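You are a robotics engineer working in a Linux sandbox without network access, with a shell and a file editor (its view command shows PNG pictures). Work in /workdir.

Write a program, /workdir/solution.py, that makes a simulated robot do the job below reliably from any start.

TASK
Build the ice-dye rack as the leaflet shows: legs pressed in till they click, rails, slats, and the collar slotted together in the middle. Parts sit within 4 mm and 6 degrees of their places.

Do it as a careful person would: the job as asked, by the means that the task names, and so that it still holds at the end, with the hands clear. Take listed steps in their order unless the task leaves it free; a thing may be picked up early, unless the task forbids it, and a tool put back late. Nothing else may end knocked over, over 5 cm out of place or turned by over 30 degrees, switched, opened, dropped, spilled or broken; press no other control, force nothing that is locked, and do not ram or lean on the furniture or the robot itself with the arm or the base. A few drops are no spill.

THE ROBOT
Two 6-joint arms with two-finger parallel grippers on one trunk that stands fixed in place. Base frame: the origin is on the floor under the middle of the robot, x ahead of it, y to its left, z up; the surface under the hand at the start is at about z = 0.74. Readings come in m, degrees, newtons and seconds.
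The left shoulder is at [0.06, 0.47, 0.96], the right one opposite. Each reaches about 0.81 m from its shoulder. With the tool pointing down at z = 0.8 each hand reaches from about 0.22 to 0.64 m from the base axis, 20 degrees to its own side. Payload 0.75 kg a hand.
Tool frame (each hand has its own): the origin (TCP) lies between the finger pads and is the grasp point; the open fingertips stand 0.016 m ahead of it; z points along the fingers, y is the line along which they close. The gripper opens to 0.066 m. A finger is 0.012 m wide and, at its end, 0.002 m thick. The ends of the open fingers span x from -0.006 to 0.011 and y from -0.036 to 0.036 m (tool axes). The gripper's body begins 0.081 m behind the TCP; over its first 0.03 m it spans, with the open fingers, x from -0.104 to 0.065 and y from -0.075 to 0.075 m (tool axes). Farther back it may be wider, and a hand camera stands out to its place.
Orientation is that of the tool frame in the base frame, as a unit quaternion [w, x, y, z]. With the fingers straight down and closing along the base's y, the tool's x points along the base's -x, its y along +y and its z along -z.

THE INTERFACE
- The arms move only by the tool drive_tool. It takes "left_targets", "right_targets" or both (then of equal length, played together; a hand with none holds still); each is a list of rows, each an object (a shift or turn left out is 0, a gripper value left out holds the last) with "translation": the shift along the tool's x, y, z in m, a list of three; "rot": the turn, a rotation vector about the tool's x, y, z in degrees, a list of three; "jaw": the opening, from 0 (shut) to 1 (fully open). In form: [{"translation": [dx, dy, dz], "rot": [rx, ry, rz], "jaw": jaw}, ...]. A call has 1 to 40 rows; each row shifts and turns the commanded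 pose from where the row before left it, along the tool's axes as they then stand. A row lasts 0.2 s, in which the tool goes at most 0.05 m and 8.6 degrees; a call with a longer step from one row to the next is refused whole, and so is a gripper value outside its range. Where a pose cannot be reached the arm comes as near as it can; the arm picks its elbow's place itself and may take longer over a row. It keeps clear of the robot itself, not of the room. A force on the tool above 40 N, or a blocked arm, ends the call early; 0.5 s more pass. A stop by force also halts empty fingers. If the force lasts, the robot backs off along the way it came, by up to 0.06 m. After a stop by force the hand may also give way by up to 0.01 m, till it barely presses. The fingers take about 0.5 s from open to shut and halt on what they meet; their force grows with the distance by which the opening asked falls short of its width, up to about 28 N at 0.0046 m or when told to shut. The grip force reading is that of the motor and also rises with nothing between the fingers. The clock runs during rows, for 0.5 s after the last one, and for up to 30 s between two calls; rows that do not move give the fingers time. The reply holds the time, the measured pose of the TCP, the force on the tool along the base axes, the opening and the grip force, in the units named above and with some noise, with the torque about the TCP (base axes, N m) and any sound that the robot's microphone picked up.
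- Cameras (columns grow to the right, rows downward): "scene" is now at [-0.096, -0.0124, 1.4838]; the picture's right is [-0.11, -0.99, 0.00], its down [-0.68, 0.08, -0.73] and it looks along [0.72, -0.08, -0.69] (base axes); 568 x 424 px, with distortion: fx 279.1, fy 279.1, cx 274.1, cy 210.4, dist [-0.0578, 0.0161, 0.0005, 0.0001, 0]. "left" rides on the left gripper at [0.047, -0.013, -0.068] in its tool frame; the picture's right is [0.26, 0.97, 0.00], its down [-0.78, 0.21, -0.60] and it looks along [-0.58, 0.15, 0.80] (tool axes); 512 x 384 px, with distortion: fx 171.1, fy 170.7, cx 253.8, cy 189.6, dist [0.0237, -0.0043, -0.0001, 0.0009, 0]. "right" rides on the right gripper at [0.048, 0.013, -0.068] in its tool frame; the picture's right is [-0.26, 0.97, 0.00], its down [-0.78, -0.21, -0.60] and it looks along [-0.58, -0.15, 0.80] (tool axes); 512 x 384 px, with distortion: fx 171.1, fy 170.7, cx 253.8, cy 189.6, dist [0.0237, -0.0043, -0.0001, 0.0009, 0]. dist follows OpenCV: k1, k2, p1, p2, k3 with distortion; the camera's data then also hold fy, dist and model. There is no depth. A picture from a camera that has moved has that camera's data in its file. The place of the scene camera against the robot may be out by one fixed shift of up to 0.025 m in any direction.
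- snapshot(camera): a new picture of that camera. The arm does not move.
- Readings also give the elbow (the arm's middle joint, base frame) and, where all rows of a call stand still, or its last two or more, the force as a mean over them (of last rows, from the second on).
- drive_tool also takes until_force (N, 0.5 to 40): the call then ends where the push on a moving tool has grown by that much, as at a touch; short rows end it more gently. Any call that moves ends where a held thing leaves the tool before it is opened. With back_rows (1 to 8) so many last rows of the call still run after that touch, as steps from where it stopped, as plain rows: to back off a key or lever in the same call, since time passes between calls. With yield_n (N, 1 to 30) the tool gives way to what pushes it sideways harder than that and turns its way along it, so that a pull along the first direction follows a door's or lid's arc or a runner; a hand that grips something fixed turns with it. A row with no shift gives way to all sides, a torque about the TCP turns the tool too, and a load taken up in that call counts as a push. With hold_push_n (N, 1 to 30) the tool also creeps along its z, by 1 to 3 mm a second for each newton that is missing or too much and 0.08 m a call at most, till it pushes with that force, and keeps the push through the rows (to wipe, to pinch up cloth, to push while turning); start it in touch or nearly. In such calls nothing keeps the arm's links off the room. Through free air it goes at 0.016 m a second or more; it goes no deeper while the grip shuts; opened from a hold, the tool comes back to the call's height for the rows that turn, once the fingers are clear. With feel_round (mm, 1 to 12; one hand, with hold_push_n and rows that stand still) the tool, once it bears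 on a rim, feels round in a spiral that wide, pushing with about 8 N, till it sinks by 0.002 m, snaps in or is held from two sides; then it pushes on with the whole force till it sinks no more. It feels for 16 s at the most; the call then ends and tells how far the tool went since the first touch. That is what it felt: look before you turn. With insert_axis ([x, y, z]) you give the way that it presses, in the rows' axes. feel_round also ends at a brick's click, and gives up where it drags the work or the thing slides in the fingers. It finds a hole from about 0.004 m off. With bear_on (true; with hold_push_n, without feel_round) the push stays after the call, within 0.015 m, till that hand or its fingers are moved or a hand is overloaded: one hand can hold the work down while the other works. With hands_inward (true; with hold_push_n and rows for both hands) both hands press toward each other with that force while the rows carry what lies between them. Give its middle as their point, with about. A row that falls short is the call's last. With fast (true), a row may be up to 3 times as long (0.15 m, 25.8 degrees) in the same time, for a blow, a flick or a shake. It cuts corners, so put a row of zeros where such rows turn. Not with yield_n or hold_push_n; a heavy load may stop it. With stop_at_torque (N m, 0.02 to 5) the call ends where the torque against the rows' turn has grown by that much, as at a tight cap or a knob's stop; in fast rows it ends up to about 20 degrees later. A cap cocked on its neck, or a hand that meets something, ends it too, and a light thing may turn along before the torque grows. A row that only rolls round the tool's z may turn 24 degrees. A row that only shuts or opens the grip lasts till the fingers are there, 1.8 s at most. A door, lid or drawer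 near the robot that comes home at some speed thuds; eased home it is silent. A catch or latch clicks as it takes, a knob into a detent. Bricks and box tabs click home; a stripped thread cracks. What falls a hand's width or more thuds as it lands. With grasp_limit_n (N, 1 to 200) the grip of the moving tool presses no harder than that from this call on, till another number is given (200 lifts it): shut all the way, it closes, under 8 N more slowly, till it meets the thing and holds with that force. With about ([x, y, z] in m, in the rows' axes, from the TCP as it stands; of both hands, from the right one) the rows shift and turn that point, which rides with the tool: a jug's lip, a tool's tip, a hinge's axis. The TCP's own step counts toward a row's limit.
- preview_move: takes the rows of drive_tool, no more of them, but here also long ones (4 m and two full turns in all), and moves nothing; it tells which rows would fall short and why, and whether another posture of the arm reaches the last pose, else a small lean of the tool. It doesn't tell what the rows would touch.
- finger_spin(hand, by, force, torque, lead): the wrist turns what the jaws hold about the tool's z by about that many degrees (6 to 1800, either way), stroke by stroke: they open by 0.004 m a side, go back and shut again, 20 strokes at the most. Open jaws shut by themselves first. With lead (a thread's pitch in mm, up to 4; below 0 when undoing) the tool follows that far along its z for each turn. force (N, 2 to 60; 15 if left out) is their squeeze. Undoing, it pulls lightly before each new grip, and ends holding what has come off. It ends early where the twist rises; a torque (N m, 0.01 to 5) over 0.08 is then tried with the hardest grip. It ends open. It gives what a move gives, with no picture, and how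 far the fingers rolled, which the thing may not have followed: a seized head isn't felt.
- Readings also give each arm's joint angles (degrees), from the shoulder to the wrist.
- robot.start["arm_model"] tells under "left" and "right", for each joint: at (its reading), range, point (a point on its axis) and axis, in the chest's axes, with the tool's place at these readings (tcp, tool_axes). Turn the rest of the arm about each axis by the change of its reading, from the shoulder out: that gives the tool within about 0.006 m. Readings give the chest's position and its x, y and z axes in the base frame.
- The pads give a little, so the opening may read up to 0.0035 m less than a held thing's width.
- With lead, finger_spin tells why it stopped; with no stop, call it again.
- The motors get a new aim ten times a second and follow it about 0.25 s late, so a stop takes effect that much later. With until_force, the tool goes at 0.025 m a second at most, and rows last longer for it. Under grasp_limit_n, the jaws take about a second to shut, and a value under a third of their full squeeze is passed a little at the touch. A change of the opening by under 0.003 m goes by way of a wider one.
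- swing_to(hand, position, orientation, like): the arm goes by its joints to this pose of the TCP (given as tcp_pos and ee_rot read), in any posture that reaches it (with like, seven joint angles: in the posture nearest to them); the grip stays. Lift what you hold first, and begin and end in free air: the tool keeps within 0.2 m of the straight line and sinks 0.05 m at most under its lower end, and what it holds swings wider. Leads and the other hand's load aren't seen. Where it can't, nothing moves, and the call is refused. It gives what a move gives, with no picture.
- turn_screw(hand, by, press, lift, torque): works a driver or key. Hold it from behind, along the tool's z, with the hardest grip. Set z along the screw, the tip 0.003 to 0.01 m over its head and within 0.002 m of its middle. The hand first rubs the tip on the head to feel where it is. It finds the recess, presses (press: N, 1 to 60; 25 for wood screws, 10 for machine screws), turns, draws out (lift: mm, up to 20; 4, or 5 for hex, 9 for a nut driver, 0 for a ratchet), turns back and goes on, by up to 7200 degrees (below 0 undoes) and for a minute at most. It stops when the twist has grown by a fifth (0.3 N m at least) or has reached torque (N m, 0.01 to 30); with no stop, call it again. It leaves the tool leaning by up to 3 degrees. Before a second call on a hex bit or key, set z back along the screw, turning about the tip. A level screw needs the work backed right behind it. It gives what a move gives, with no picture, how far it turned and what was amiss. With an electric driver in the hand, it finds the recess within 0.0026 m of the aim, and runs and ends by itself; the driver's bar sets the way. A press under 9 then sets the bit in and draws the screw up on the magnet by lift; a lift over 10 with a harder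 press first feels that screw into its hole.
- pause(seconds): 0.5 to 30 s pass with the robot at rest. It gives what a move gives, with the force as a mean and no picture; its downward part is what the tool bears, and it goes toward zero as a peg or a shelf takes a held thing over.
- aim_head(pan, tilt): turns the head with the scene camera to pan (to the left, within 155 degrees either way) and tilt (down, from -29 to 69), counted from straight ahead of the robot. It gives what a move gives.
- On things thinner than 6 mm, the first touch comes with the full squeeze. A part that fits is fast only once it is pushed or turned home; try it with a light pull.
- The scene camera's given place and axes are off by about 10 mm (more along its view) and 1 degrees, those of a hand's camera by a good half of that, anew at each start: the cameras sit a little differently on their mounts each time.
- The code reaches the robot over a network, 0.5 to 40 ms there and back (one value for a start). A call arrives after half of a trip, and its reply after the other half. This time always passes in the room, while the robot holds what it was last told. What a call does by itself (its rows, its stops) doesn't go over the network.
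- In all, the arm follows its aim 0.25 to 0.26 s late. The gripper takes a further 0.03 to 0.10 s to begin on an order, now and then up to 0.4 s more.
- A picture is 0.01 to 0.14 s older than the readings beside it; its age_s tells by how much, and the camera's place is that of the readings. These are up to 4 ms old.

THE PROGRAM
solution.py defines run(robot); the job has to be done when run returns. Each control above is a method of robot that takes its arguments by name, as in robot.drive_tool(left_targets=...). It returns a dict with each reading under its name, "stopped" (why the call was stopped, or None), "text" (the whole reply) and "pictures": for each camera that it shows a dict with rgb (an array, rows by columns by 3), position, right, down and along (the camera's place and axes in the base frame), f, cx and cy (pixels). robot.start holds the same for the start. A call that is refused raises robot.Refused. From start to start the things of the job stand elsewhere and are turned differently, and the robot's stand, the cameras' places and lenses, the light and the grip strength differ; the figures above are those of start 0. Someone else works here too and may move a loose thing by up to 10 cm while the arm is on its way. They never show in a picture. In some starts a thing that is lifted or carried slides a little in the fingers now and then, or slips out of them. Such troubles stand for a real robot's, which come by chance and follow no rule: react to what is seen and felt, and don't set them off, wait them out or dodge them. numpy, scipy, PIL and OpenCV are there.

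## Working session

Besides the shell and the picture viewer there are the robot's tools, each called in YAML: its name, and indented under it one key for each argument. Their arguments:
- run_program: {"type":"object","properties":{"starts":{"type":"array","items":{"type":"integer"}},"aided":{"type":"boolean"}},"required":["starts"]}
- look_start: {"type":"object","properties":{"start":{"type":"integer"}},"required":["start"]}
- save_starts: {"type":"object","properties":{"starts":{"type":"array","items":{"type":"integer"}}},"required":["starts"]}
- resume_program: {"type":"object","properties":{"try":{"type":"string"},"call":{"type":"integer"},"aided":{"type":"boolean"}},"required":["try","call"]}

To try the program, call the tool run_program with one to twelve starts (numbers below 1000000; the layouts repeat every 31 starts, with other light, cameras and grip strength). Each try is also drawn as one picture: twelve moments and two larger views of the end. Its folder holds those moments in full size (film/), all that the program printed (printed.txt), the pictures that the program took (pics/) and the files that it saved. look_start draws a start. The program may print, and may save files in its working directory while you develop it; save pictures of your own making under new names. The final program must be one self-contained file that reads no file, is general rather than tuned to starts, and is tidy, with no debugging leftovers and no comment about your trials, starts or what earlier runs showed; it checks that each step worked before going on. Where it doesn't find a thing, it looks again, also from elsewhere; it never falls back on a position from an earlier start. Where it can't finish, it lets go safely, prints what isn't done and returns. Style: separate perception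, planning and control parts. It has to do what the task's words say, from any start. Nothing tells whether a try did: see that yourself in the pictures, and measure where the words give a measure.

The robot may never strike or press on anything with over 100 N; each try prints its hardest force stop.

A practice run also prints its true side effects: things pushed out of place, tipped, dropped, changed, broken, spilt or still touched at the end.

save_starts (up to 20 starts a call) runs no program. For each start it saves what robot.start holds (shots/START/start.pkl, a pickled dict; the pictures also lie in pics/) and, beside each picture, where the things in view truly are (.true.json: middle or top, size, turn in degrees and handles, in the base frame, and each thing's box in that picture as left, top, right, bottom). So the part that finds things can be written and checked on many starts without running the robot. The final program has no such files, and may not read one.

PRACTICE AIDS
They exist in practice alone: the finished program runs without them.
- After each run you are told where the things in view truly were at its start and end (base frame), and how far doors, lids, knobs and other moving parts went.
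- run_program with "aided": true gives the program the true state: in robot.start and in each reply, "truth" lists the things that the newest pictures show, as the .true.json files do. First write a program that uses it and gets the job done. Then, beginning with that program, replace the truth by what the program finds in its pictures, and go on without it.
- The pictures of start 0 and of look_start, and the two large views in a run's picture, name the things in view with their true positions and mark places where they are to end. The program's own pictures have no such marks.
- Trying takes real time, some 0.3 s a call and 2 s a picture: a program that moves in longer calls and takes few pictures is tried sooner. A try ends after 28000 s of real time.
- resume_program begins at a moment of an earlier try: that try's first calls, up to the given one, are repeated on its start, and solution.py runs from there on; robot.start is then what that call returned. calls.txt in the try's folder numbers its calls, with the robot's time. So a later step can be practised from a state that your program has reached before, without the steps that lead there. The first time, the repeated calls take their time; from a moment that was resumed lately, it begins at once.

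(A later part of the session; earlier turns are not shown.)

```bash
cd /workdir; cat src/j_job.py src/z_debug.py
```

```text
# ======================================================================================
# The job
# ======================================================================================
class Builder:
    """Does one move at a time, each chosen from what is known to be done so far."""
    SURVEY = [(0.34, 0.30, 0.96, 0, 0), (0.50, 0.31, 0.94, 0, 15), (0.44, 0.08, 0.94, 20, 15)]
    TABLE_POINTS = [(0.32, 0.0), (0.33, -0.3), (0.5, -0.5), (0.68, -0.32), (0.5, -0.25), (0.66, 0.0), (0.48, 0.0),
                    (0.33, 0.3), (0.5, 0.25), (0.68, 0.3), (0.5, 0.45)]
    TOLERANCE = {'rail': 2.5, 'slat': 2.8, 'long wall': 2.2, 'short wall': 2.8}
    MOVES, SEARCHES = 90, 3

    def __init__(self, robot):
        self.robot, self.belief = robot, Belief(robot.start)
        self.eyes, self.planner, self.motion = Eyes(robot, self.belief), Planner(self.belief), Motion(robot, self.belief)
        self.skills = Skills(self.belief, self.eyes, self.planner, self.motion)
        self.seats = leaflet_seats(self.belief.pan)
        self.rng = np.random.default_rng(0)
        self.surveyed = self.reviewed = self.pan_goal = None
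        self.vain_searches = self.pan_moves = 0

    def build(self):
        for _ in range(self.MOVES):
            try:
                if not self.next_move():
                    return
            except Stopped:
                with contextlib.suppress(Stopped):
                    self.skills.recover()

    def next_move(self):
        """Does the next thing that is due. Returns False when nothing is left that can be done."""
        belief, seats = self.belief, self.open_seats()
        step = seats[0].step if seats else None
        doubtful = [part for part in belief.parts if part.seat and not self.in_place(part, 0.5)]
        if not self.surveyed:
            self.survey()
        elif belief.held():
            return self.put_down(belief.held())
        elif doubtful:
            self.confirm(doubtful[0], doubtful[0].seat)
        elif belief.board.lost or any(part.lost and part.local is not None for part in belief.parts) or belief.pan.lost:
            return self.search()
        elif self.reviewed != (step,) and step != self.seats[0].step:
            self.review(step)
        elif seats:
            return self.arrange_pan() or self.clear_rack(seats[0]) or self.fill([s for s in seats if s.step == step]) or self.rethink()
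        else:
            return False
        return True

    def open_seats(self):
        taken = [part.seat for part in self.belief.parts]
        return [seat for seat in self.seats if seat not in taken]

    # ---- finding the parts ---------------------------------------------------------
    def survey(self):
        """A look from the head, then closer ones from both hands, which also show how each arm is off."""
        motion, eyes = self.motion, self.eyes
        self.robot.aim_head(pan=0, tilt=50)
        self.skills.park(*HANDS)
        eyes.sweep('scene', COUNTS)
        for place in self.SURVEY:
            for group in [HANDS] if place[1] > 0.2 else [HANDS[:1], HANDS[1:]]:
                goals = {hand: tool_pose(hand, *(place if hand in group else Skills.PARKED)) for hand in HANDS}
                motion.follow({hand: [motion.joints(hand, T)] for hand, T in goals.items()}, FULL_OPENING, rest=2)
                for hand, data in [(hand, eyes.shoot(hand)) for hand in group]:
                    eyes.study(hand, data, self.belief.parts, list(COUNTS)[1:])
        self.surveyed = True
        self.search()

    def search(self):
        """Looks for missing parts where they were last seen, from the head, and then all over the table."""
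        belief = self.belief
        last_seen = [belief.pose(part)[:3, 3] for part in belief.parts[1:] if part.lost and part.local is not None]
        for point in last_seen + [None] + last_seen + [np.array([x, y, BOARD_TOP]) for x, y in self.TABLE_POINTS]:
            if not belief.missing():
                break
            if point is None:
                self.skills.park(*HANDS)
                self.eyes.sweep('scene', belief.missing())
            else:
                views = list(itertools.islice(self.planner.viewpoints(point, 0.24), 3))
                for hand, T in views and [views[self.rng.integers(len(views)) if self.vain_searches else 0]]:
                    self.skills.visit(hand, T)
                    self.eyes.sweep(hand, belief.missing())
        for part in belief.parts[2:]:
            if part.lost:
                belief.forget(part)
        self.vain_searches += bool(belief.missing())
        self.reviewed = None
        return not (belief.pan.lost or belief.board.lost) or self.vain_searches < self.SEARCHES

    def rethink(self):
        """With no move at hand, looks at everything afresh and allows for moving the pan again."""
        self.vain_searches += 1
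        if self.vain_searches > self.SEARCHES:
            return False
        for part in self.belief.loose(self.open_seats()[0].kind):
            self.belief.loosen(part, self.belief.wander(part))
            self.inspect(part)
        self.pan_moves = 0
        return self.search()

    # ---- checking ------------------------------------------------------------------
    def in_place(self, part, grace=0.0, seat=None):
        """Whether a part is believed to sit in its seat. A leg has clicked, which is proof enough."""
        if part.kind == 'leg':
            return True
        shift, turn = self.planner.off_seat(part, seat or part.seat)
        return not part.lost and shift < (self.TOLERANCE[part.kind] + grace) * MM and turn < 3.5 * DEG

    def inspect(self, part):
        """Looks at a part from up to three sides, till it shows well."""
        for hand, T in itertools.islice(self.planner.viewpoints(self.belief.pose(part)[:3, 3], 0.2), 3):
            self.skills.visit(hand, T)
            match = self.eyes.sweep(hand).matches.get(part)
            if match and match.good and match.seen > 0.35:
                return

    def confirm(self, part, seat):
        """Takes a second look at a part that seems to be off its seat, and counts it as loose if it is."""
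        self.belief.loosen(part, 0.05 * self.belief.wander(part))
        self.inspect(part)
        if self.in_place(part, seat=seat):
            part.seat = seat
        else:
            part.seat = None
            self.belief.attach(part, None)

    def review(self, step):
        """Looks the rack over from two sides before the next step is begun."""
        belief = self.belief
        built = [part for part in belief.parts if part.seat]
        for part in built:
            if part.kind != 'leg':
                belief.loosen(part, 0.01 * belief.wander(part))
        top = max(belief.pose(part)[2, 3] for part in built)
        for hand, T in itertools.islice(self.planner.viewpoints(np.r_[belief.pose(belief.pan)[:2, 3], top], 0.21), 2):
            self.skills.visit(hand, T)
            self.eyes.sweep(hand)
        self.reviewed = (step,)

    # ---- building ------------------------------------------------------------------
    def arrange_pan(self):
        """Brings the pan within easy reach, first clearing its way. Returns whether that took a move."""
        belief, planner, pan = self.belief, self.planner, self.belief.pan
        if self.pan_moves == 0:
            self.pan_goal = planner.pan_place(self.open_seats())
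        self.pan_moves += 1
        if self.pan_goal is not None and self.pan_moves < 12 and differs(belief.pose(pan), self.pan_goal, 14, 180):
            lane = np.vstack([apply(T, pan.shape.corners) for T in (belief.pose(pan), self.pan_goal)])
            for part in planner.in_the_way(self.pan_goal):
                if self.move(planner.aside(part, planner.spots(part), belief.pose(part)[:2, 3], [lane])):
                    return True
            plan = planner.direct(pan, planner.spots(pan), Seat('pan', self.pan_goal))
            if plan.pick:
                self.skills.drag_pan(plan)
                self.inspect(pan)
                return True
        self.pan_goal = None
        return False

    def clear_rack(self, seat):
        """Sets aside the topmost thing on the rack that isn't due yet. Returns whether there was one."""
        belief, planner = self.belief, self.planner
        early = [part for part in belief.things() if part.seat and part.seat.step > seat.step]
        early += [part for part in belief.loose() if part.kind != seat.kind and planner.over_pan(part)]
        early.sort(key=lambda part: (-belief.pose(part)[2, 3] - 0.01 * (part.kind == 'short wall')))
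        return any(self.move(planner.aside(part, planner.spots(part), belief.pose(part)[:2, 3])) for part in early)

    def fill(self, seats):
        """Fills one of the seats: with a part that lies on the rack if there is one, else the farthest seat first."""
        belief, planner = self.belief, self.planner
        loose = belief.loose(seats[0].kind)
        for parts, order in (([part for part in loose if planner.over_pan(part)], 1), (loose, -1)):
            if parts:
                middle = np.mean([belief.pose(part)[:3, 3] for part in parts], 0)
                for seat in sorted(seats, key=lambda seat: order * norm(planner.goal(seat)[:3, 3] - middle)):
                    if self.move(planner.choose(parts, seat)):
                        return True
        return False

    def move(self, plan):
        """Carries a plan out as far as it goes. Returns False if there is no plan."""
        if plan.pick:
            self.planner.mishaps[plan.part, plan.pick.grasp] += 0.15
            if self.skills.pick_up(plan.part, plan.pick):
                self.deliver(plan.part, plan.seat)
        return bool(plan.pick)

    def deliver(self, part, seat):
        """Takes the held part to a seat, by way of the other hand if need be, and lets go of it there."""
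        skills, misses = self.skills, 0
        for _ in range(7):
            plan = self.planner.transfer(part, skills.holding(part), seat) if skills.still_held(part) else NO_PLAN
            if not plan.pick or self.belief.pan.lost and seat.base:
                return
            if plan.taker:
                skills.hand_over(part, plan)
                continue
            offset = self.rng.normal(size=6) * (MM, MM, 0, 0, 0, 0.4 * DEG) * (misses > 1)
            if skills.lower(part, plan.place, seat, offset):
                view = skills.release(part, plan.place, seat)
                return self.accept(part, seat, view.matches.get(part)) if seat.base else None
            misses += 1

    def accept(self, part, seat, match):
        """Counts a part that was just let go of as seated, if it is seen to be."""
        belief = self.belief
        if part.kind == 'leg' or (match and match.good and self.in_place(part, seat=seat)):
            part.seat, part.lost = seat, False
        else:
            self.confirm(part, seat)
        if part.seat:
            nearest = min(seat.T @ symmetries(part.kind), key=lambda T: norm(difference(T, part.local)[3:]))
            belief.pin(part, belief.pan, nearest, seat.grip())
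            self.reviewed = self.reviewed if self.open_seats() else None

    def put_down(self, part):
        """Sets a held part down on a free place."""
        near = self.belief.pose(part)[:2, 3]
        plan = self.planner.aside(part, self.skills.holding(part), near)
        if plan.pick:
            self.deliver(part, plan.seat)
        return bool(plan.pick)

    def finish(self):
        """Lets go, takes the hands clear, and says what isn't done."""
        with contextlib.suppress(Stopped):
            self.skills.park(*HANDS)
        undone = collections.Counter(seat.kind for seat in self.open_seats())
        print('Not done: ' + ', '.join(f'{count} x {kind}' for kind, count in undone.items()) if undone else 'The rack is built.')


def run(robot):
    builder = Builder(robot)
    with contextlib.suppress(robot.Refused):
        builder.build()
    builder.finish()


# ---------------- debug layer (never part of the final program) ----------------
import pickle, time, os
np.set_printoptions(precision=1, suppress=True, linewidth=200)
KIND={'drip pan':'pan','notched rail':'rail','rack slat':'slat','rack leg':'leg','long collar wall':'long wall','short collar wall':'short wall'}
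class Dbg:
    f=None; n=0; b=None; depth=0; truth=None; calls=[]; t=0
def say(*a):
    if Dbg.f is None: Dbg.f=open('debug.txt','w',buffering=1)
    print('%6.1f %4.0f'%(Dbg.t,time.process_time()),' '*Dbg.depth,*a,file=Dbg.f)
def name(x):
    if isinstance(x,Part): return '%s%d'%(x.kind[:2],(x.rows.start-66)//6)
    if isinstance(x,Way):
        G=x.grasp.T; return '%s[site %s%s lean %.0f open %.0f c%.1f]'%(x.hand[0],G[:3,3]*1000,'' if x.grasp.start is G else ' askew',math.degrees(math.asin(np.clip(cross(x.grasp.approach,G[:3,2])@G[:3,1],-1,1))),x.opening,x.cost)
    if isinstance(x,Seat): return 'seat(%s %.0f %.0f)'%(x.kind,*(x.T[:2,3]*1000))
    if isinstance(x,Plan): return 'plan c%.1f %s %s%s -> %s %s'%(x.cost,name(x.part),name(x.pick),' HANDOVER' if x.taker else '',name(x.place),name(x.seat))
    if hasattr(x,"matches"): return ""
    if isinstance(x,np.ndarray): return str(x[:3,3]*1000) if x.shape==(4,4) else str(x*1000)
    if isinstance(x,(tuple,list)): return '('+' '.join(map(name,x))+')'
    if isinstance(x,float): return '%.4g'%x
    return '' if callable(x) else str(x)
def traced(cls,fn,quiet=False):
    if not hasattr(cls,fn): return
    orig=getattr(cls,fn)
    def wrapper(self,*a,**k):
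        if not quiet: say('>',fn,*[name(x) for x in a])
        Dbg.depth+=1
        try: r=orig(self,*a,**k)
        finally: Dbg.depth-=1
        if r is not None or quiet: say('<',fn,*([name(x) for x in a] if quiet else []),'=',name(r))
        return r
    setattr(cls,fn,wrapper)
for fn in 'survey search rethink inspect confirm review move deliver put_down finish'.split(): traced(Builder,fn)
for fn in 'recover take hand_over drag_pan lower release'.split(): traced(Skills,fn)
traced(Planner,'pan_place',True)
_accept=Builder.accept
def accept(self,part,seat,match):
    own=difference(self.belief.pose(part),self.belief.pose(seat.base)@seat.T); R=self.belief.pose(seat.base)[:3,:3]
    sh,tn=self.planner.off_seat(part,seat); say('ACCEPT?',name(part),R.T@own[:3]*1000,'%.1f mm %.1f deg'%(sh*1000,tn/DEG)); _accept(self,part,seat,match)
Builder.accept=accept
_descend=Skills.descend
def descend(self,part,seat,tool,height):
    try: _descend(self,part,seat,tool,height)
    finally: say('DESCENDED h %.1f'%(height()*1000),self.motion.sounds)
Skills.descend=descend
_bear=Motion.bear
def bear(self,hand,force,point):
    a=self.belief.pose(hand); _bear(self,hand,force,point); say('bear',force,'moved',difference(self.belief.pose(hand),a)[:3]*1000,'F',np.array(self.reply[hand+'_ft_force']))
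Motion.bear=bear
_finish=Builder.finish
def finish(self):
    _finish(self); dump()
    for p in self.belief.parts:
        if p.seat: say('END',name(p),name(p.seat),(p.local-p.seat.T)[:3,3]*1000)
Builder.finish=finish
traced(Motion,'grip',True)
_init=Builder.__init__
def init(self,robot):
    _init(self,robot); Dbg.b=self; os.makedirs('looks',exist_ok=True)
    pickle.dump({k:v for k,v in robot.start.items()},open('looks/start.pkl','wb'))
Builder.__init__=init
def state(b):
    e,P,parts=b.errors.copy(),b.P.copy(),[dict(vars(p)) for p in b.parts]
    for d in parts:
        d.pop('shape'); d['parent']=b.parts.index(d['parent']) if isinstance(d['parent'],Part) else d['parent']
        d['seat']=d['seat'] and {k:v for k,v in vars(d['seat']).items() if k!='base'}
    return e,P.astype(np.float64),parts,dict(b.q),dict(b.gap),dict(b.seen_at)
_shoot=Eyes.shoot
def shoot(self,camera):
    r=self.robot.snapshot(camera=camera); Dbg.truth=r.get('truth'); return r['pictures'][camera]
Eyes.shoot=shoot
_study=Eyes.study
def study(self,camera,data,parts,search=()):
    b=self.belief; Dbg.n+=1
    ok,png=cv2.imencode('.png',np.asarray(data['rgb'],np.uint8))
    pickle.dump((state(b),camera,dict(data,rgb=png),[b.parts.index(p) for p in parts],list(search),Dbg.truth),open('looks/%03d.pkl'%Dbg.n,'wb'))
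    before={p:inv(b.pose(camera))@b.pose(p) for p in parts if p.local is not None and camera in HANDS}
    v=_study(self,camera,data,parts,search); out=[]
    for p,m in v.matches.items():
        txt='%s:%.2f/%.1f%s'%(name(p),m.score,m.seen,'' if m.good else ' LOST' if p.lost else ' bad')
        if p in before and p in parts[:2]:
            d=difference(inv(b.pose(camera))@b.pose(p),before[p]); txt+=' d%s %s'%(d[:3]*1000,d[3:]/DEG)
        out.append(txt)
    say('look',Dbg.n,camera,' '.join(out))
    return v
Eyes.study=study
_send=Motion.send
def send(self,rows):
    try: _send(self,rows)
    finally:
        rep=self.reply; Dbg.t=rep['t']
        Dbg.calls.append({k:v for k,v in rep.items() if k not in('truth','pictures','text')}|{'aim':dict(self.aim),'goal':dict(self.goal),'rows':{h:len(x) for h,x in rows.items()}})
        if rep['stopped']: say('STOPPED',rep['stopped'])
        if rep.get('heard'): say('SOUND',repr(rep['heard']))
Motion.send=send
_steer=Motion.steer
def steer(self,hand,T,*a,**k):
    r=_steer(self,hand,T,*a,**k); d=difference(self.belief.pose(hand),T)
    say('steer z%.1f err'%(T[2,3]*1000),d[:3]*1000,d[3:]/DEG,'F',np.array(self.reply[hand+'_ft_force'])); return r
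Motion.steer=steer
def dump(): pickle.dump(Dbg.calls,open('calls.pkl','wb'))
```

```bash
cd /workdir; cat src/e_belief.py src/d_view.py
```

```text
# ======================================================================================
# Perception, part 2: one Kalman filter over the cameras, the arms and the parts
# ======================================================================================
class Part:
    """A thing on the table. Its pose is kept relative to its parent: None (the room), a hand, or the pan.

    A lost part didn't show where it was expected; it stays an obstacle there until it is found or forgotten.
    One without sightings can't be tracked, only found afresh.
    """

    def __init__(self, kind, rows):
        self.kind, self.shape, self.rows = kind, SHAPES[kind], rows
        self.parent = self.local = None
        self.lost = True
        self.sightings = 0
        self.seat = None


class Belief:
    """The estimated errors of the scene camera and both arms, the parts' poses, and their joint covariance."""

    def __init__(self, start):
        self.arms = {hand: Arm(start, hand) for hand in HANDS}
        self.rows = {'scene': slice(0, 6), 'left': slice(6, 36), 'right': slice(36, 66)}
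        self.errors = np.zeros(66)
        kinds = [kind for kind, count in COUNTS.items() for _ in range(count + SPARES.get(kind, 0))]
        self.parts = [Part(kind, slice(66 + 6 * i, 72 + 6 * i)) for i, kind in enumerate(kinds)]
        self.board, self.pan = self.parts[:2]
        doubt = np.r_[np.full(3, 15 * MM), np.full(3, 1.0 * DEG), Arm.DOUBT, Arm.DOUBT, np.zeros(6 * len(kinds))]
        self.P = np.diag(doubt ** 2)
        self.q, self.gap, self.seen_at = {}, {}, {}
        self.read(start)

    def read(self, reading):
        for hand in HANDS:
            self.q[hand] = self.arms[hand].inverse(read_pose(reading, hand))
            self.gap[hand] = max(0.0, reading[hand + '_finger_gap'])
        self._cache = {}

    def error(self, hand):
        return self.errors[self.rows[hand]]

    def pose(self, thing):
        return self.locate(thing)[0]

    def locate(self, thing):
        """The pose of a hand or a part, and the Jacobian from the filter's state to its nudge."""
        if thing not in self._cache:
            T, J = np.eye(4), np.zeros((6, len(self.P)))
            if thing in HANDS:
                T, J[:, self.rows[thing]] = self.arms[thing].true_pose(self.q[thing], self.error(thing))
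            elif thing is not None:
                T, J = self._child(thing.parent, thing.local, thing.rows)
            self._cache[thing] = T, J
        return self._cache[thing]

    def _child(self, parent, local, rows):
        base, J = self.locate(parent)
        T = base @ local
        J = lever(T[:3, 3] - base[:3, 3]) @ J
        J[:, rows] += both(base[:3, :3])
        return T, J

    def camera(self, name, given):
        if name == 'scene':
            return self._child(None, nudged(given, self.errors[self.rows[name]]), self.rows[name])
        end = self.rows[name].stop
        return self._child(name, nudged(self.arms[name].mount, self.error(name)[Arm.MOUNT]), slice(end - 6, end))

    def relative(self, located, origin):
        """The pose of one located thing and the Jacobian of its nudge as seen from another."""
        (T, J), (base, J_base) = located, origin
        return T, J - lever(T[:3, 3] - base[:3, 3]) @ J_base

    def doubt(self, thing, origin):
        """The covariance of thing's pose relative to origin, in the room's axes."""
        J = self.relative(self.locate(thing), self.locate(origin))[1]
        return J @ self.P @ J.T

    def loosen(self, part, covariance):
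        """Adds doubt, given in the room's axes, to a part's pose."""
        turn = both(self.pose(part.parent)[:3, :3])
        self.P[part.rows, part.rows] += turn.T @ covariance @ turn

    def wander(self, part):
        """How far a part may have been jogged, or have slid in the fingers."""
        T = self.pose(part)
        if part.parent in HANDS:
            tool = self.pose(part.parent)
            arm = lever(T[:3, 3] - tool[:3, 3])
            return arm @ spread(np.array([5, 0.5, 5]), np.array([1.5, 7, 1.5]), tool[:3, :3]) @ arm.T
        if part is self.pan:
            return spread(np.array([8, 8, 0.1]), np.array([0.02, 0.02, 3]))
        if part.kind == 'leg':
            return spread(6, np.array([5, 5, 0.1]), T[:3, :3])
        return spread(np.array([8, 5, 4]), 4, T[:3, :3])

    def age(self, hand):
        """The arm's local error is only as well known as the posture is near that of the last picture."""
        keep = math.exp(-norm(self.q[hand] - self.seen_at.get(hand, self.q[hand])) / (30 * DEG))
        self.seen_at[hand] = self.q[hand]
        rows = np.arange(len(self.P))[self.rows[hand]][Arm.SLACK]
        self.errors[rows] *= keep
        self.P[rows] *= keep
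        self.P[:, rows] *= keep
        self.P[rows, rows] += (1 - keep ** 2 + 0.04) * Arm.DOUBT[Arm.SLACK] ** 2
        self._cache = {}

    def put(self, part, T, covariance, parent=None):
        """Starts a part afresh at a pose in its parent's frame."""
        part.parent, part.local = parent, T
        self.P[part.rows] = self.P[:, part.rows] = 0
        self.P[part.rows, part.rows] = covariance
        self._cache = {}

    def forget(self, part):
        self.put(part, None, np.zeros((6, 6)))
        part.lost, part.seat, part.sightings = True, None, 0

    def mislay(self, part):
        """The part isn't where it was taken to be. It has to be found afresh, first near that place."""
        x, y, _ = self.pose(part)[:3, 3]
        self.put(part, flat_pose(x, y, BOARD_TOP, 0), spread(20, 5))
        part.lost, part.seat, part.sightings = True, None, 0

    def drop_doubles(self):
        """Where two entries have come to mean the same part, forgets the less trusted one."""
        for part in sorted(self.loose(), key=lambda part: part.sightings):
            if any(other is not part and not other.lost and coincide(part.shape, self.pose(part), self.pose(other))
                   for other in self.of_kind(part.kind)):
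                self.forget(part)

    def attach(self, part, parent):
        """From now on the part rides with parent."""
        origin = self.locate(parent)
        T, J = self.relative(self.locate(part), origin)
        F = np.eye(len(self.P))
        F[part.rows] = both(origin[0][:3, :3]).T @ J
        self.P = F @ self.P @ F.T
        part.parent, part.local = parent, inv(origin[0]) @ T
        self._cache = {}

    def shift(self, part, T):
        """Moves a part's estimate to T and leaves its covariance."""
        part.local = inv(self.pose(part.parent)) @ T
        self._cache = {}

    def fuse(self, predict, measured, information, pull=np.zeros(6)):
        """Iterated update by a measured pose. predict() gives the expected pose and its Jacobian."""
        total = np.zeros(len(self.P))
        for _ in range(3):
            expected, H = predict()
            cross_covariance = self.P @ H.T
            gain = cross_covariance @ np.linalg.inv(np.eye(6) + information @ H @ cross_covariance)
            step = gain @ (information @ (difference(measured, expected) + H @ total) + pull) - total
            total += step
            self._correct(step)
            if np.abs(step).max() < 0.003:
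                break
        self.P -= gain @ information @ cross_covariance.T
        self.P = (self.P + self.P.T) / 2

    def _correct(self, step):
        self.errors += step[:len(self.errors)]
        for part in self.parts:
            if part.local is not None:
                part.local = nudged(part.local, step[part.rows])
        self._cache = {}

    def pin(self, thing, origin, T, information):
        """Fuses the knowledge that thing lies at T in origin's frame; information is in origin's axes."""
        def predict():
            base = self.locate(origin)
            placed, J = self.relative(self.locate(thing), base)
            return inv(base[0]) @ placed, both(base[0][:3, :3]).T @ J

        self.fuse(predict, T, information)

    def of_kind(self, kind):
        return [part for part in self.parts if part.kind == kind]

    def loose(self, kind=None):
        """The parts that lie about, neither seated nor held."""
        return [part for part in self.parts[2:] if kind in (None, part.kind)
                and not part.lost and part.seat is None and part.parent not in HANDS]

    def things(self):
        """The pan and every part that may be in the way of a hand."""
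        return [part for part in self.parts[1:] if part.local is not None and part.parent not in HANDS]

    def held(self):
        return next((part for part in self.parts if part.parent in HANDS), None)

    def can_vanish(self, part):
        """Whether a poor match may mean that the part has gone: not so with what is held, clicked in or built upon."""
        if part is self.pan:
            return not any(rail.seat and not rail.lost for rail in self.of_kind('rail'))
        return part is not self.board and part.parent not in HANDS and not (part.kind == 'leg' and part.seat)

    def missing(self):
        """The kinds of which not all parts are known."""
        return [kind for kind, count in COUNTS.items() if sum(not part.lost for part in self.of_kind(kind)) < count]


# ======================================================================================
# Perception, part 1: one picture
# ======================================================================================
GAMMA = 2.2


def ramp(value, low, high):
    return np.clip((value - low) / (high - low), 0, 1)


def sample(image, uv):
    """Bilinear look-up of an image at pixel positions of any leading shape."""
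    flat = np.asarray(uv, np.float32).reshape(-1, 2)
    rows = -(-max(len(flat), 1) // 1024)
    grid = np.zeros((rows * 1024, 2), np.float32)
    grid[:len(flat)] = flat
    values = cv2.remap(image, grid.reshape(rows, 1024, 2), None, cv2.INTER_LINEAR, borderMode=cv2.BORDER_REPLICATE)
    return values.reshape((-1,) + image.shape[2:])[:len(flat)].reshape(np.shape(uv)[:-1] + image.shape[2:])


class Picture:
    """A camera picture with its lens, and maps of how well each pixel matches the parts' colours."""

    def __init__(self, data):
        self.rgb = np.asarray(data['rgb'], np.float32)
        self.height, self.width = self.rgb.shape[:2]
        self.focal = np.array([data['f'], data.get('fy', data['f'])])
        self.centre = np.array([data['cx'], data['cy']])
        self.dist = np.array(data.get('dist', np.zeros(5)), float)
        self.given = camera_pose(data)
        self.smooth = cv2.GaussianBlur(self.rgb, (0, 0), 0.6)
        self.light = cv2.GaussianBlur((self.rgb / 255) ** GAMMA, (0, 0), 0.6)
        self.maps, self.slopes = self._colour_maps(), {}

    def _colour_maps(self):
        logs = np.log(self.smooth + 10)
        coarse = logs[::4, ::4].reshape(-1, 3)
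        tint = coarse - coarse[:, 1:2]
        plain = (coarse[:, 1] > math.log(70)) & (coarse.max(1) < math.log(255)) & (np.abs(tint).max(1) < 0.6)
        plain &= (tint[:, 0] > -0.1) & (tint[:, 2] < 0.1)
        if plain.sum() > 200:
            warmth = tint[:, 0] - tint[:, 2]
            logs = logs - np.median(tint[plain & (warmth <= np.percentile(warmth[plain], 45))], 0).astype(np.float32)
        r, g, b = np.moveaxis(logs, 2, 0)
        self.level = np.ascontiguousarray((r + g + b) / 3)
        tinted = np.maximum(np.maximum(r, g), b) - np.minimum(np.minimum(r, g), b)
        self.neutral = ramp(tinted, 0.42, 0.2)
        return {'green': ramp(g - np.maximum(r, b), 0.08, 0.3) * ramp(b - r, 0.42, 0.25),
                'blue': ramp(b - np.maximum(r, g), 0.1, 0.4),
                'orange': ramp(r - g, 0.2, 0.45) * ramp(r - b, 0.4, 0.7),
                'grey': ramp(tinted, 0.24, 0.1)}

    def project(self, points):
        """Pixels of points given in the camera's frame."""
        xy = points[..., :2] / np.maximum(points[..., 2:], 1e-3)
        x, y = xy[..., 0], xy[..., 1]
        r2 = np.minimum(x * x + y * y, 4.0)
        k1, k2, p1, p2, k3 = self.dist
        radial = 1 + r2 * (k1 + r2 * (k2 + r2 * k3))
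        bent = np.stack([x * radial + 2 * p1 * x * y + p2 * (r2 + 2 * x * x),
                         y * radial + 2 * p2 * x * y + p1 * (r2 + 2 * y * y)], -1)
        return bent * self.focal + self.centre

    def rays(self, uv):
        """Directions in the camera's frame, with z = 1, through pixels."""
        points = np.concatenate([(uv - self.centre) / self.focal, np.ones(np.shape(uv)[:-1] + (1,))], -1)
        for _ in range(5):
            points[..., :2] += (uv - self.project(points)) / self.focal
        return points

    def inside(self, uv, margin=4):
        return ((uv[..., 0] > margin) & (uv[..., 0] < self.width - 1 - margin)
                & (uv[..., 1] > margin) & (uv[..., 1] < self.height - 1 - margin))

    def paint(self, mask, points):
        """Fills the outline of a convex solid whose corners are given in the camera's frame."""
        ahead = points[:, 2] > 0.005
        if ahead.any():
            front, back = points[ahead][:, None], points[~ahead][None]
            cuts = front + (back - front) * (front[..., 2:] - 0.005) / (front[..., 2:] - back[..., 2:])
            uv = self.project(np.vstack([points[ahead], cuts.reshape(-1, 3)]))
            cv2.fillConvexPoly(mask, cv2.convexHull(np.round(uv.clip(-8000, 8000) * 4).astype(np.int32)), 1, cv2.LINE_8, 2)

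    def slope(self, colour, blur):
        """A saturated gradient field that points into things of that colour (or toward the brighter side)."""
        key = (colour if colour in self.maps else 'level', blur)
        if key not in self.slopes:
            soft = cv2.GaussianBlur(self.maps.get(colour, self.level), (0, 0), blur)
            field = np.dstack([cv2.Sobel(soft, cv2.CV_32F, *order, scale=1 / 8) for order in ((1, 0), (0, 1))])
            knee = (0.12 if colour in self.maps else 0.07) / math.hypot(blur, 0.9)
            self.slopes[key] = field / (np.linalg.norm(field, axis=2, keepdims=True) + np.float32(knee))
        return self.slopes[key]


class Edges:
    """The edge samples of one shape as a picture should show them."""

    def __init__(self, picture, shape, T, blockers=(), cover=None, spacing=1.5):
        """T is the shape's pose in the camera's frame; blockers are (shape, pose) pairs; cover masks the fingers."""
        self.picture, self.shape = picture, shape
        eye = inv(T)[:3, 3]
        table = shape.outline(eye)
        points = apply(T, table[:, :3])
        uv = picture.project(points)
        step = picture.project(points + table[:, 3:6] @ T[:3, :3].T) - uv
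        length = np.linalg.norm(step, axis=1)
        normal = unit(step)[:, ::-1] * (1, -1)

        def across(vectors):
            return ((picture.project(points + 0.1 * vectors @ T[:3, :3].T) - uv) * normal).sum(1) * 10

        normal *= np.where(across(table[:, 6:9] * MM) > 0, -1, 1)[:, None]
        rim, near, far = table[:, 9] > 0, np.abs(across(table[:, 11:14])), np.abs(across(table[:, 14:17]))
        keep = (points[:, 2] > 0.02) & (rim | (np.minimum(near, far) > 2.5))
        ticks = np.floor(np.cumsum(np.where(keep, np.minimum(length, spacing), 0)) / spacing + 0.5)
        keep &= np.diff(ticks, prepend=0) > 0
        keep[keep] = ~shape.hides(eye, table[keep, :3])
        self.possible = int((keep & rim).sum())
        keep &= picture.inside(uv)
        if cover is not None:
            keep[keep] = ~cover[uv[keep, 1].astype(int), uv[keep, 0].astype(int)]
        for other, placed in blockers:
            if keep.any():
                back = inv(placed)
                keep[keep] = ~other.hides(back[:3, 3], apply(back, points[keep]))
        self.local, self.uv, self.normal, self.rim = table[keep, :3], uv[keep], normal[keep], rim[keep]
        self.weight = table[keep, 10] * np.maximum(length[keep], spacing) / 1.5
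        self.count = len(self.uv)

    def subset(self, rows):
        part = copy.copy(self)
        for name in ('local', 'uv', 'normal', 'rim', 'weight'):
            setattr(part, name, getattr(self, name)[rows])
        part.count = len(part.uv)
        return part

    def search(self, reach):
        """For each sample, the offset along its normal to the best edge within reach pixels, and its quality."""
        picture, colour = self.picture, self.shape.colour
        steps = np.arange(-2 * reach - 5, 2 * reach + 6) * 0.5
        line = self.uv[:, None] + self.normal[:, None] * steps[:, None]
        side = self.normal[:, None, ::-1] * (0.8, -0.8)
        profile = (sample(picture.smooth, line - side) + sample(picture.smooth, line + side)) / 2
        change = profile[:, 2:] - profile[:, :-2]
        strength = np.linalg.norm(change, axis=2)[:, 3:-3]
        left, here, right = strength[:, :-2], strength[:, 1:-1], strength[:, 2:]
        noise = 2.0 + 0.02 * profile[:, 5:-5].mean(2)
        quality = here ** 2 / (here ** 2 + noise ** 2 * 2) * (here >= left) * (here > right)
        rim = self.rim[:, None]
        if colour in picture.maps:
            member = sample(picture.maps[colour], line)
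            a, b = np.maximum(member[:, 1:-9], member[:, :-10]), member[:, 10:]
            quality *= np.where(rim, a * (1 - 0.7 * b), 0.6 * a * b)
        elif colour == 'dark':
            contrast = np.log((profile[:, :-10].mean(2) + 10) / (profile[:, 10:].mean(2) + 10))
            quality *= np.where(rim, ramp(contrast, -0.05, -0.4), 0.3 * ramp(np.abs(contrast), 0.5, 0.3))
        else:
            quality *= (change.sum(2)[:, 4:-4] < 0) * sample(picture.neutral, line)[:, 3:-7]
        offsets = steps[5:-5]
        best = (quality * np.exp(-0.5 * (offsets / (0.8 * reach)) ** 2)).argmax(1)
        rows = np.arange(self.count)
        return self.pinpoint(offsets[best]), quality[rows, best]

    def pinpoint(self, offsets):
        """Refines edge offsets in linear light, where blur doesn't favour the brighter side."""
        steps = np.arange(-5, 6) * 0.5
        line = self.uv[:, None] + self.normal[:, None] * (offsets[:, None] + steps)[..., None]
        side = self.normal[:, None, ::-1] * (0.8, -0.8)
        profile = sample(self.picture.light, line - side) + sample(self.picture.light, line + side)
        change = profile[:, 2:] - profile[:, :-2]
        rise = (change * unit(change[:, 3:6].sum(1))[:, None]).sum(2)
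        peak = rise[:, 2:-2].argmax(1) + 2
        rows = np.arange(self.count)
        l, c, r = rise[rows, peak - 2], rise[rows, peak], rise[rows, peak + 2]
        return offsets + steps[peak + 1] + (0.5 * (l - r) / np.minimum(l - 2 * c + r, -1e-6)).clip(-0.5, 0.5)

    def gradient(self, points):
        """How each sample's offset along its normal changes with its position in the camera's frame."""
        pull = self.normal * self.picture.focal / points[:, 2:]
        return np.c_[pull, -(pull * points[:, :2]).sum(1) / points[:, 2]]

    def agreement(self, uv, blur):
        """Per sample, how well the picture shows its edge at the pixels uv (any number of trials)."""
        along = -(sample(self.picture.slope(self.shape.colour, blur), uv) * self.normal.astype(np.float32)).sum(-1)
        return np.where(self.rim, -along if self.shape.colour == 'dark' else along, 0) * self.picture.inside(uv, 1)


def square_root(covariance):
    values, vectors = np.linalg.eigh(covariance)
    return vectors * np.sqrt(values.clip(0, None))


def image_motion(picture, camera, points, pivot):
    """Pixel motion (N, 2, 6) of points (camera frame) per nudge about pivot, given in the camera's parent frame."""
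    depth = points[:, 2]
    rows = np.zeros((len(points), 2, 3))
    rows[:, 0, 0], rows[:, 1, 1] = picture.focal[0] / depth, picture.focal[1] / depth
    rows[:, :, 2] = -picture.focal * points[:, :2] / depth[:, None] ** 2
    rows = rows @ camera[:3, :3].T
    return np.concatenate([rows, cross((apply(camera, points) - pivot)[:, None], rows)], 2)


def best_overlay(edge_sets, motions, root, rng, trials=1500):
    """The likeliest displacement (a draw from root @ normal) that lays the silhouettes onto the picture's edges."""
    total = sum(e.rim.sum() for e in edge_sets)
    picks = [np.flatnonzero(e.rim)[::max(1, round(min(total / 260, e.rim.sum() / 25)))] for e in edge_sets]
    modes = [m[p] @ root for m, p in zip(motions, picks)]
    stacked = np.concatenate(modes).reshape(-1, root.shape[1])
    if len(stacked) < 16:
        return np.zeros(len(root))
    _, size, basis = np.linalg.svd(stacked / math.sqrt(len(stacked) / 2), full_matrices=False)
    if size[0] < 0.8:
        return np.zeros(len(root))
    modes = [(m @ basis.T).astype(np.float32) for m in modes]
    parts = [e.subset(p) for e, p in zip(edge_sets, picks)]
    worth = sum(e.weight.clip(0, 1).sum() for e in parts)
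    draws = rng.normal(size=(int(trials * min(1, size[0] * size[1] / 30 + 0.15)), len(size))) * 1.3
    draws[:, 3:] *= 0.3
    draws[0] = 0
    for blur, spread in ((3.0, 2.0), (2.0, 1.2), (1.2, 0.6), (1.0, 0.3), (0.8, 0)):
        score = -0.004 * (draws ** 2).sum(1)
        for e, m in zip(parts, modes):
            uv = e.uv.astype(np.float32) + (draws.astype(np.float32) @ m.reshape(-1, len(size)).T).reshape(len(draws), -1, 2)
            score += e.agreement(uv, blur) @ e.weight.clip(0, 1) / worth
        best = draws[np.argsort(-score)[:int(4 + 10 * spread)]]
        noise = rng.normal(size=(300 // len(best), len(best), len(size))) * np.minimum(spread / (size + 1e-9), 0.6)
        noise[0] = 0
        draws = (best + noise).reshape(-1, len(size))
    return root @ basis.T @ best[0]
```

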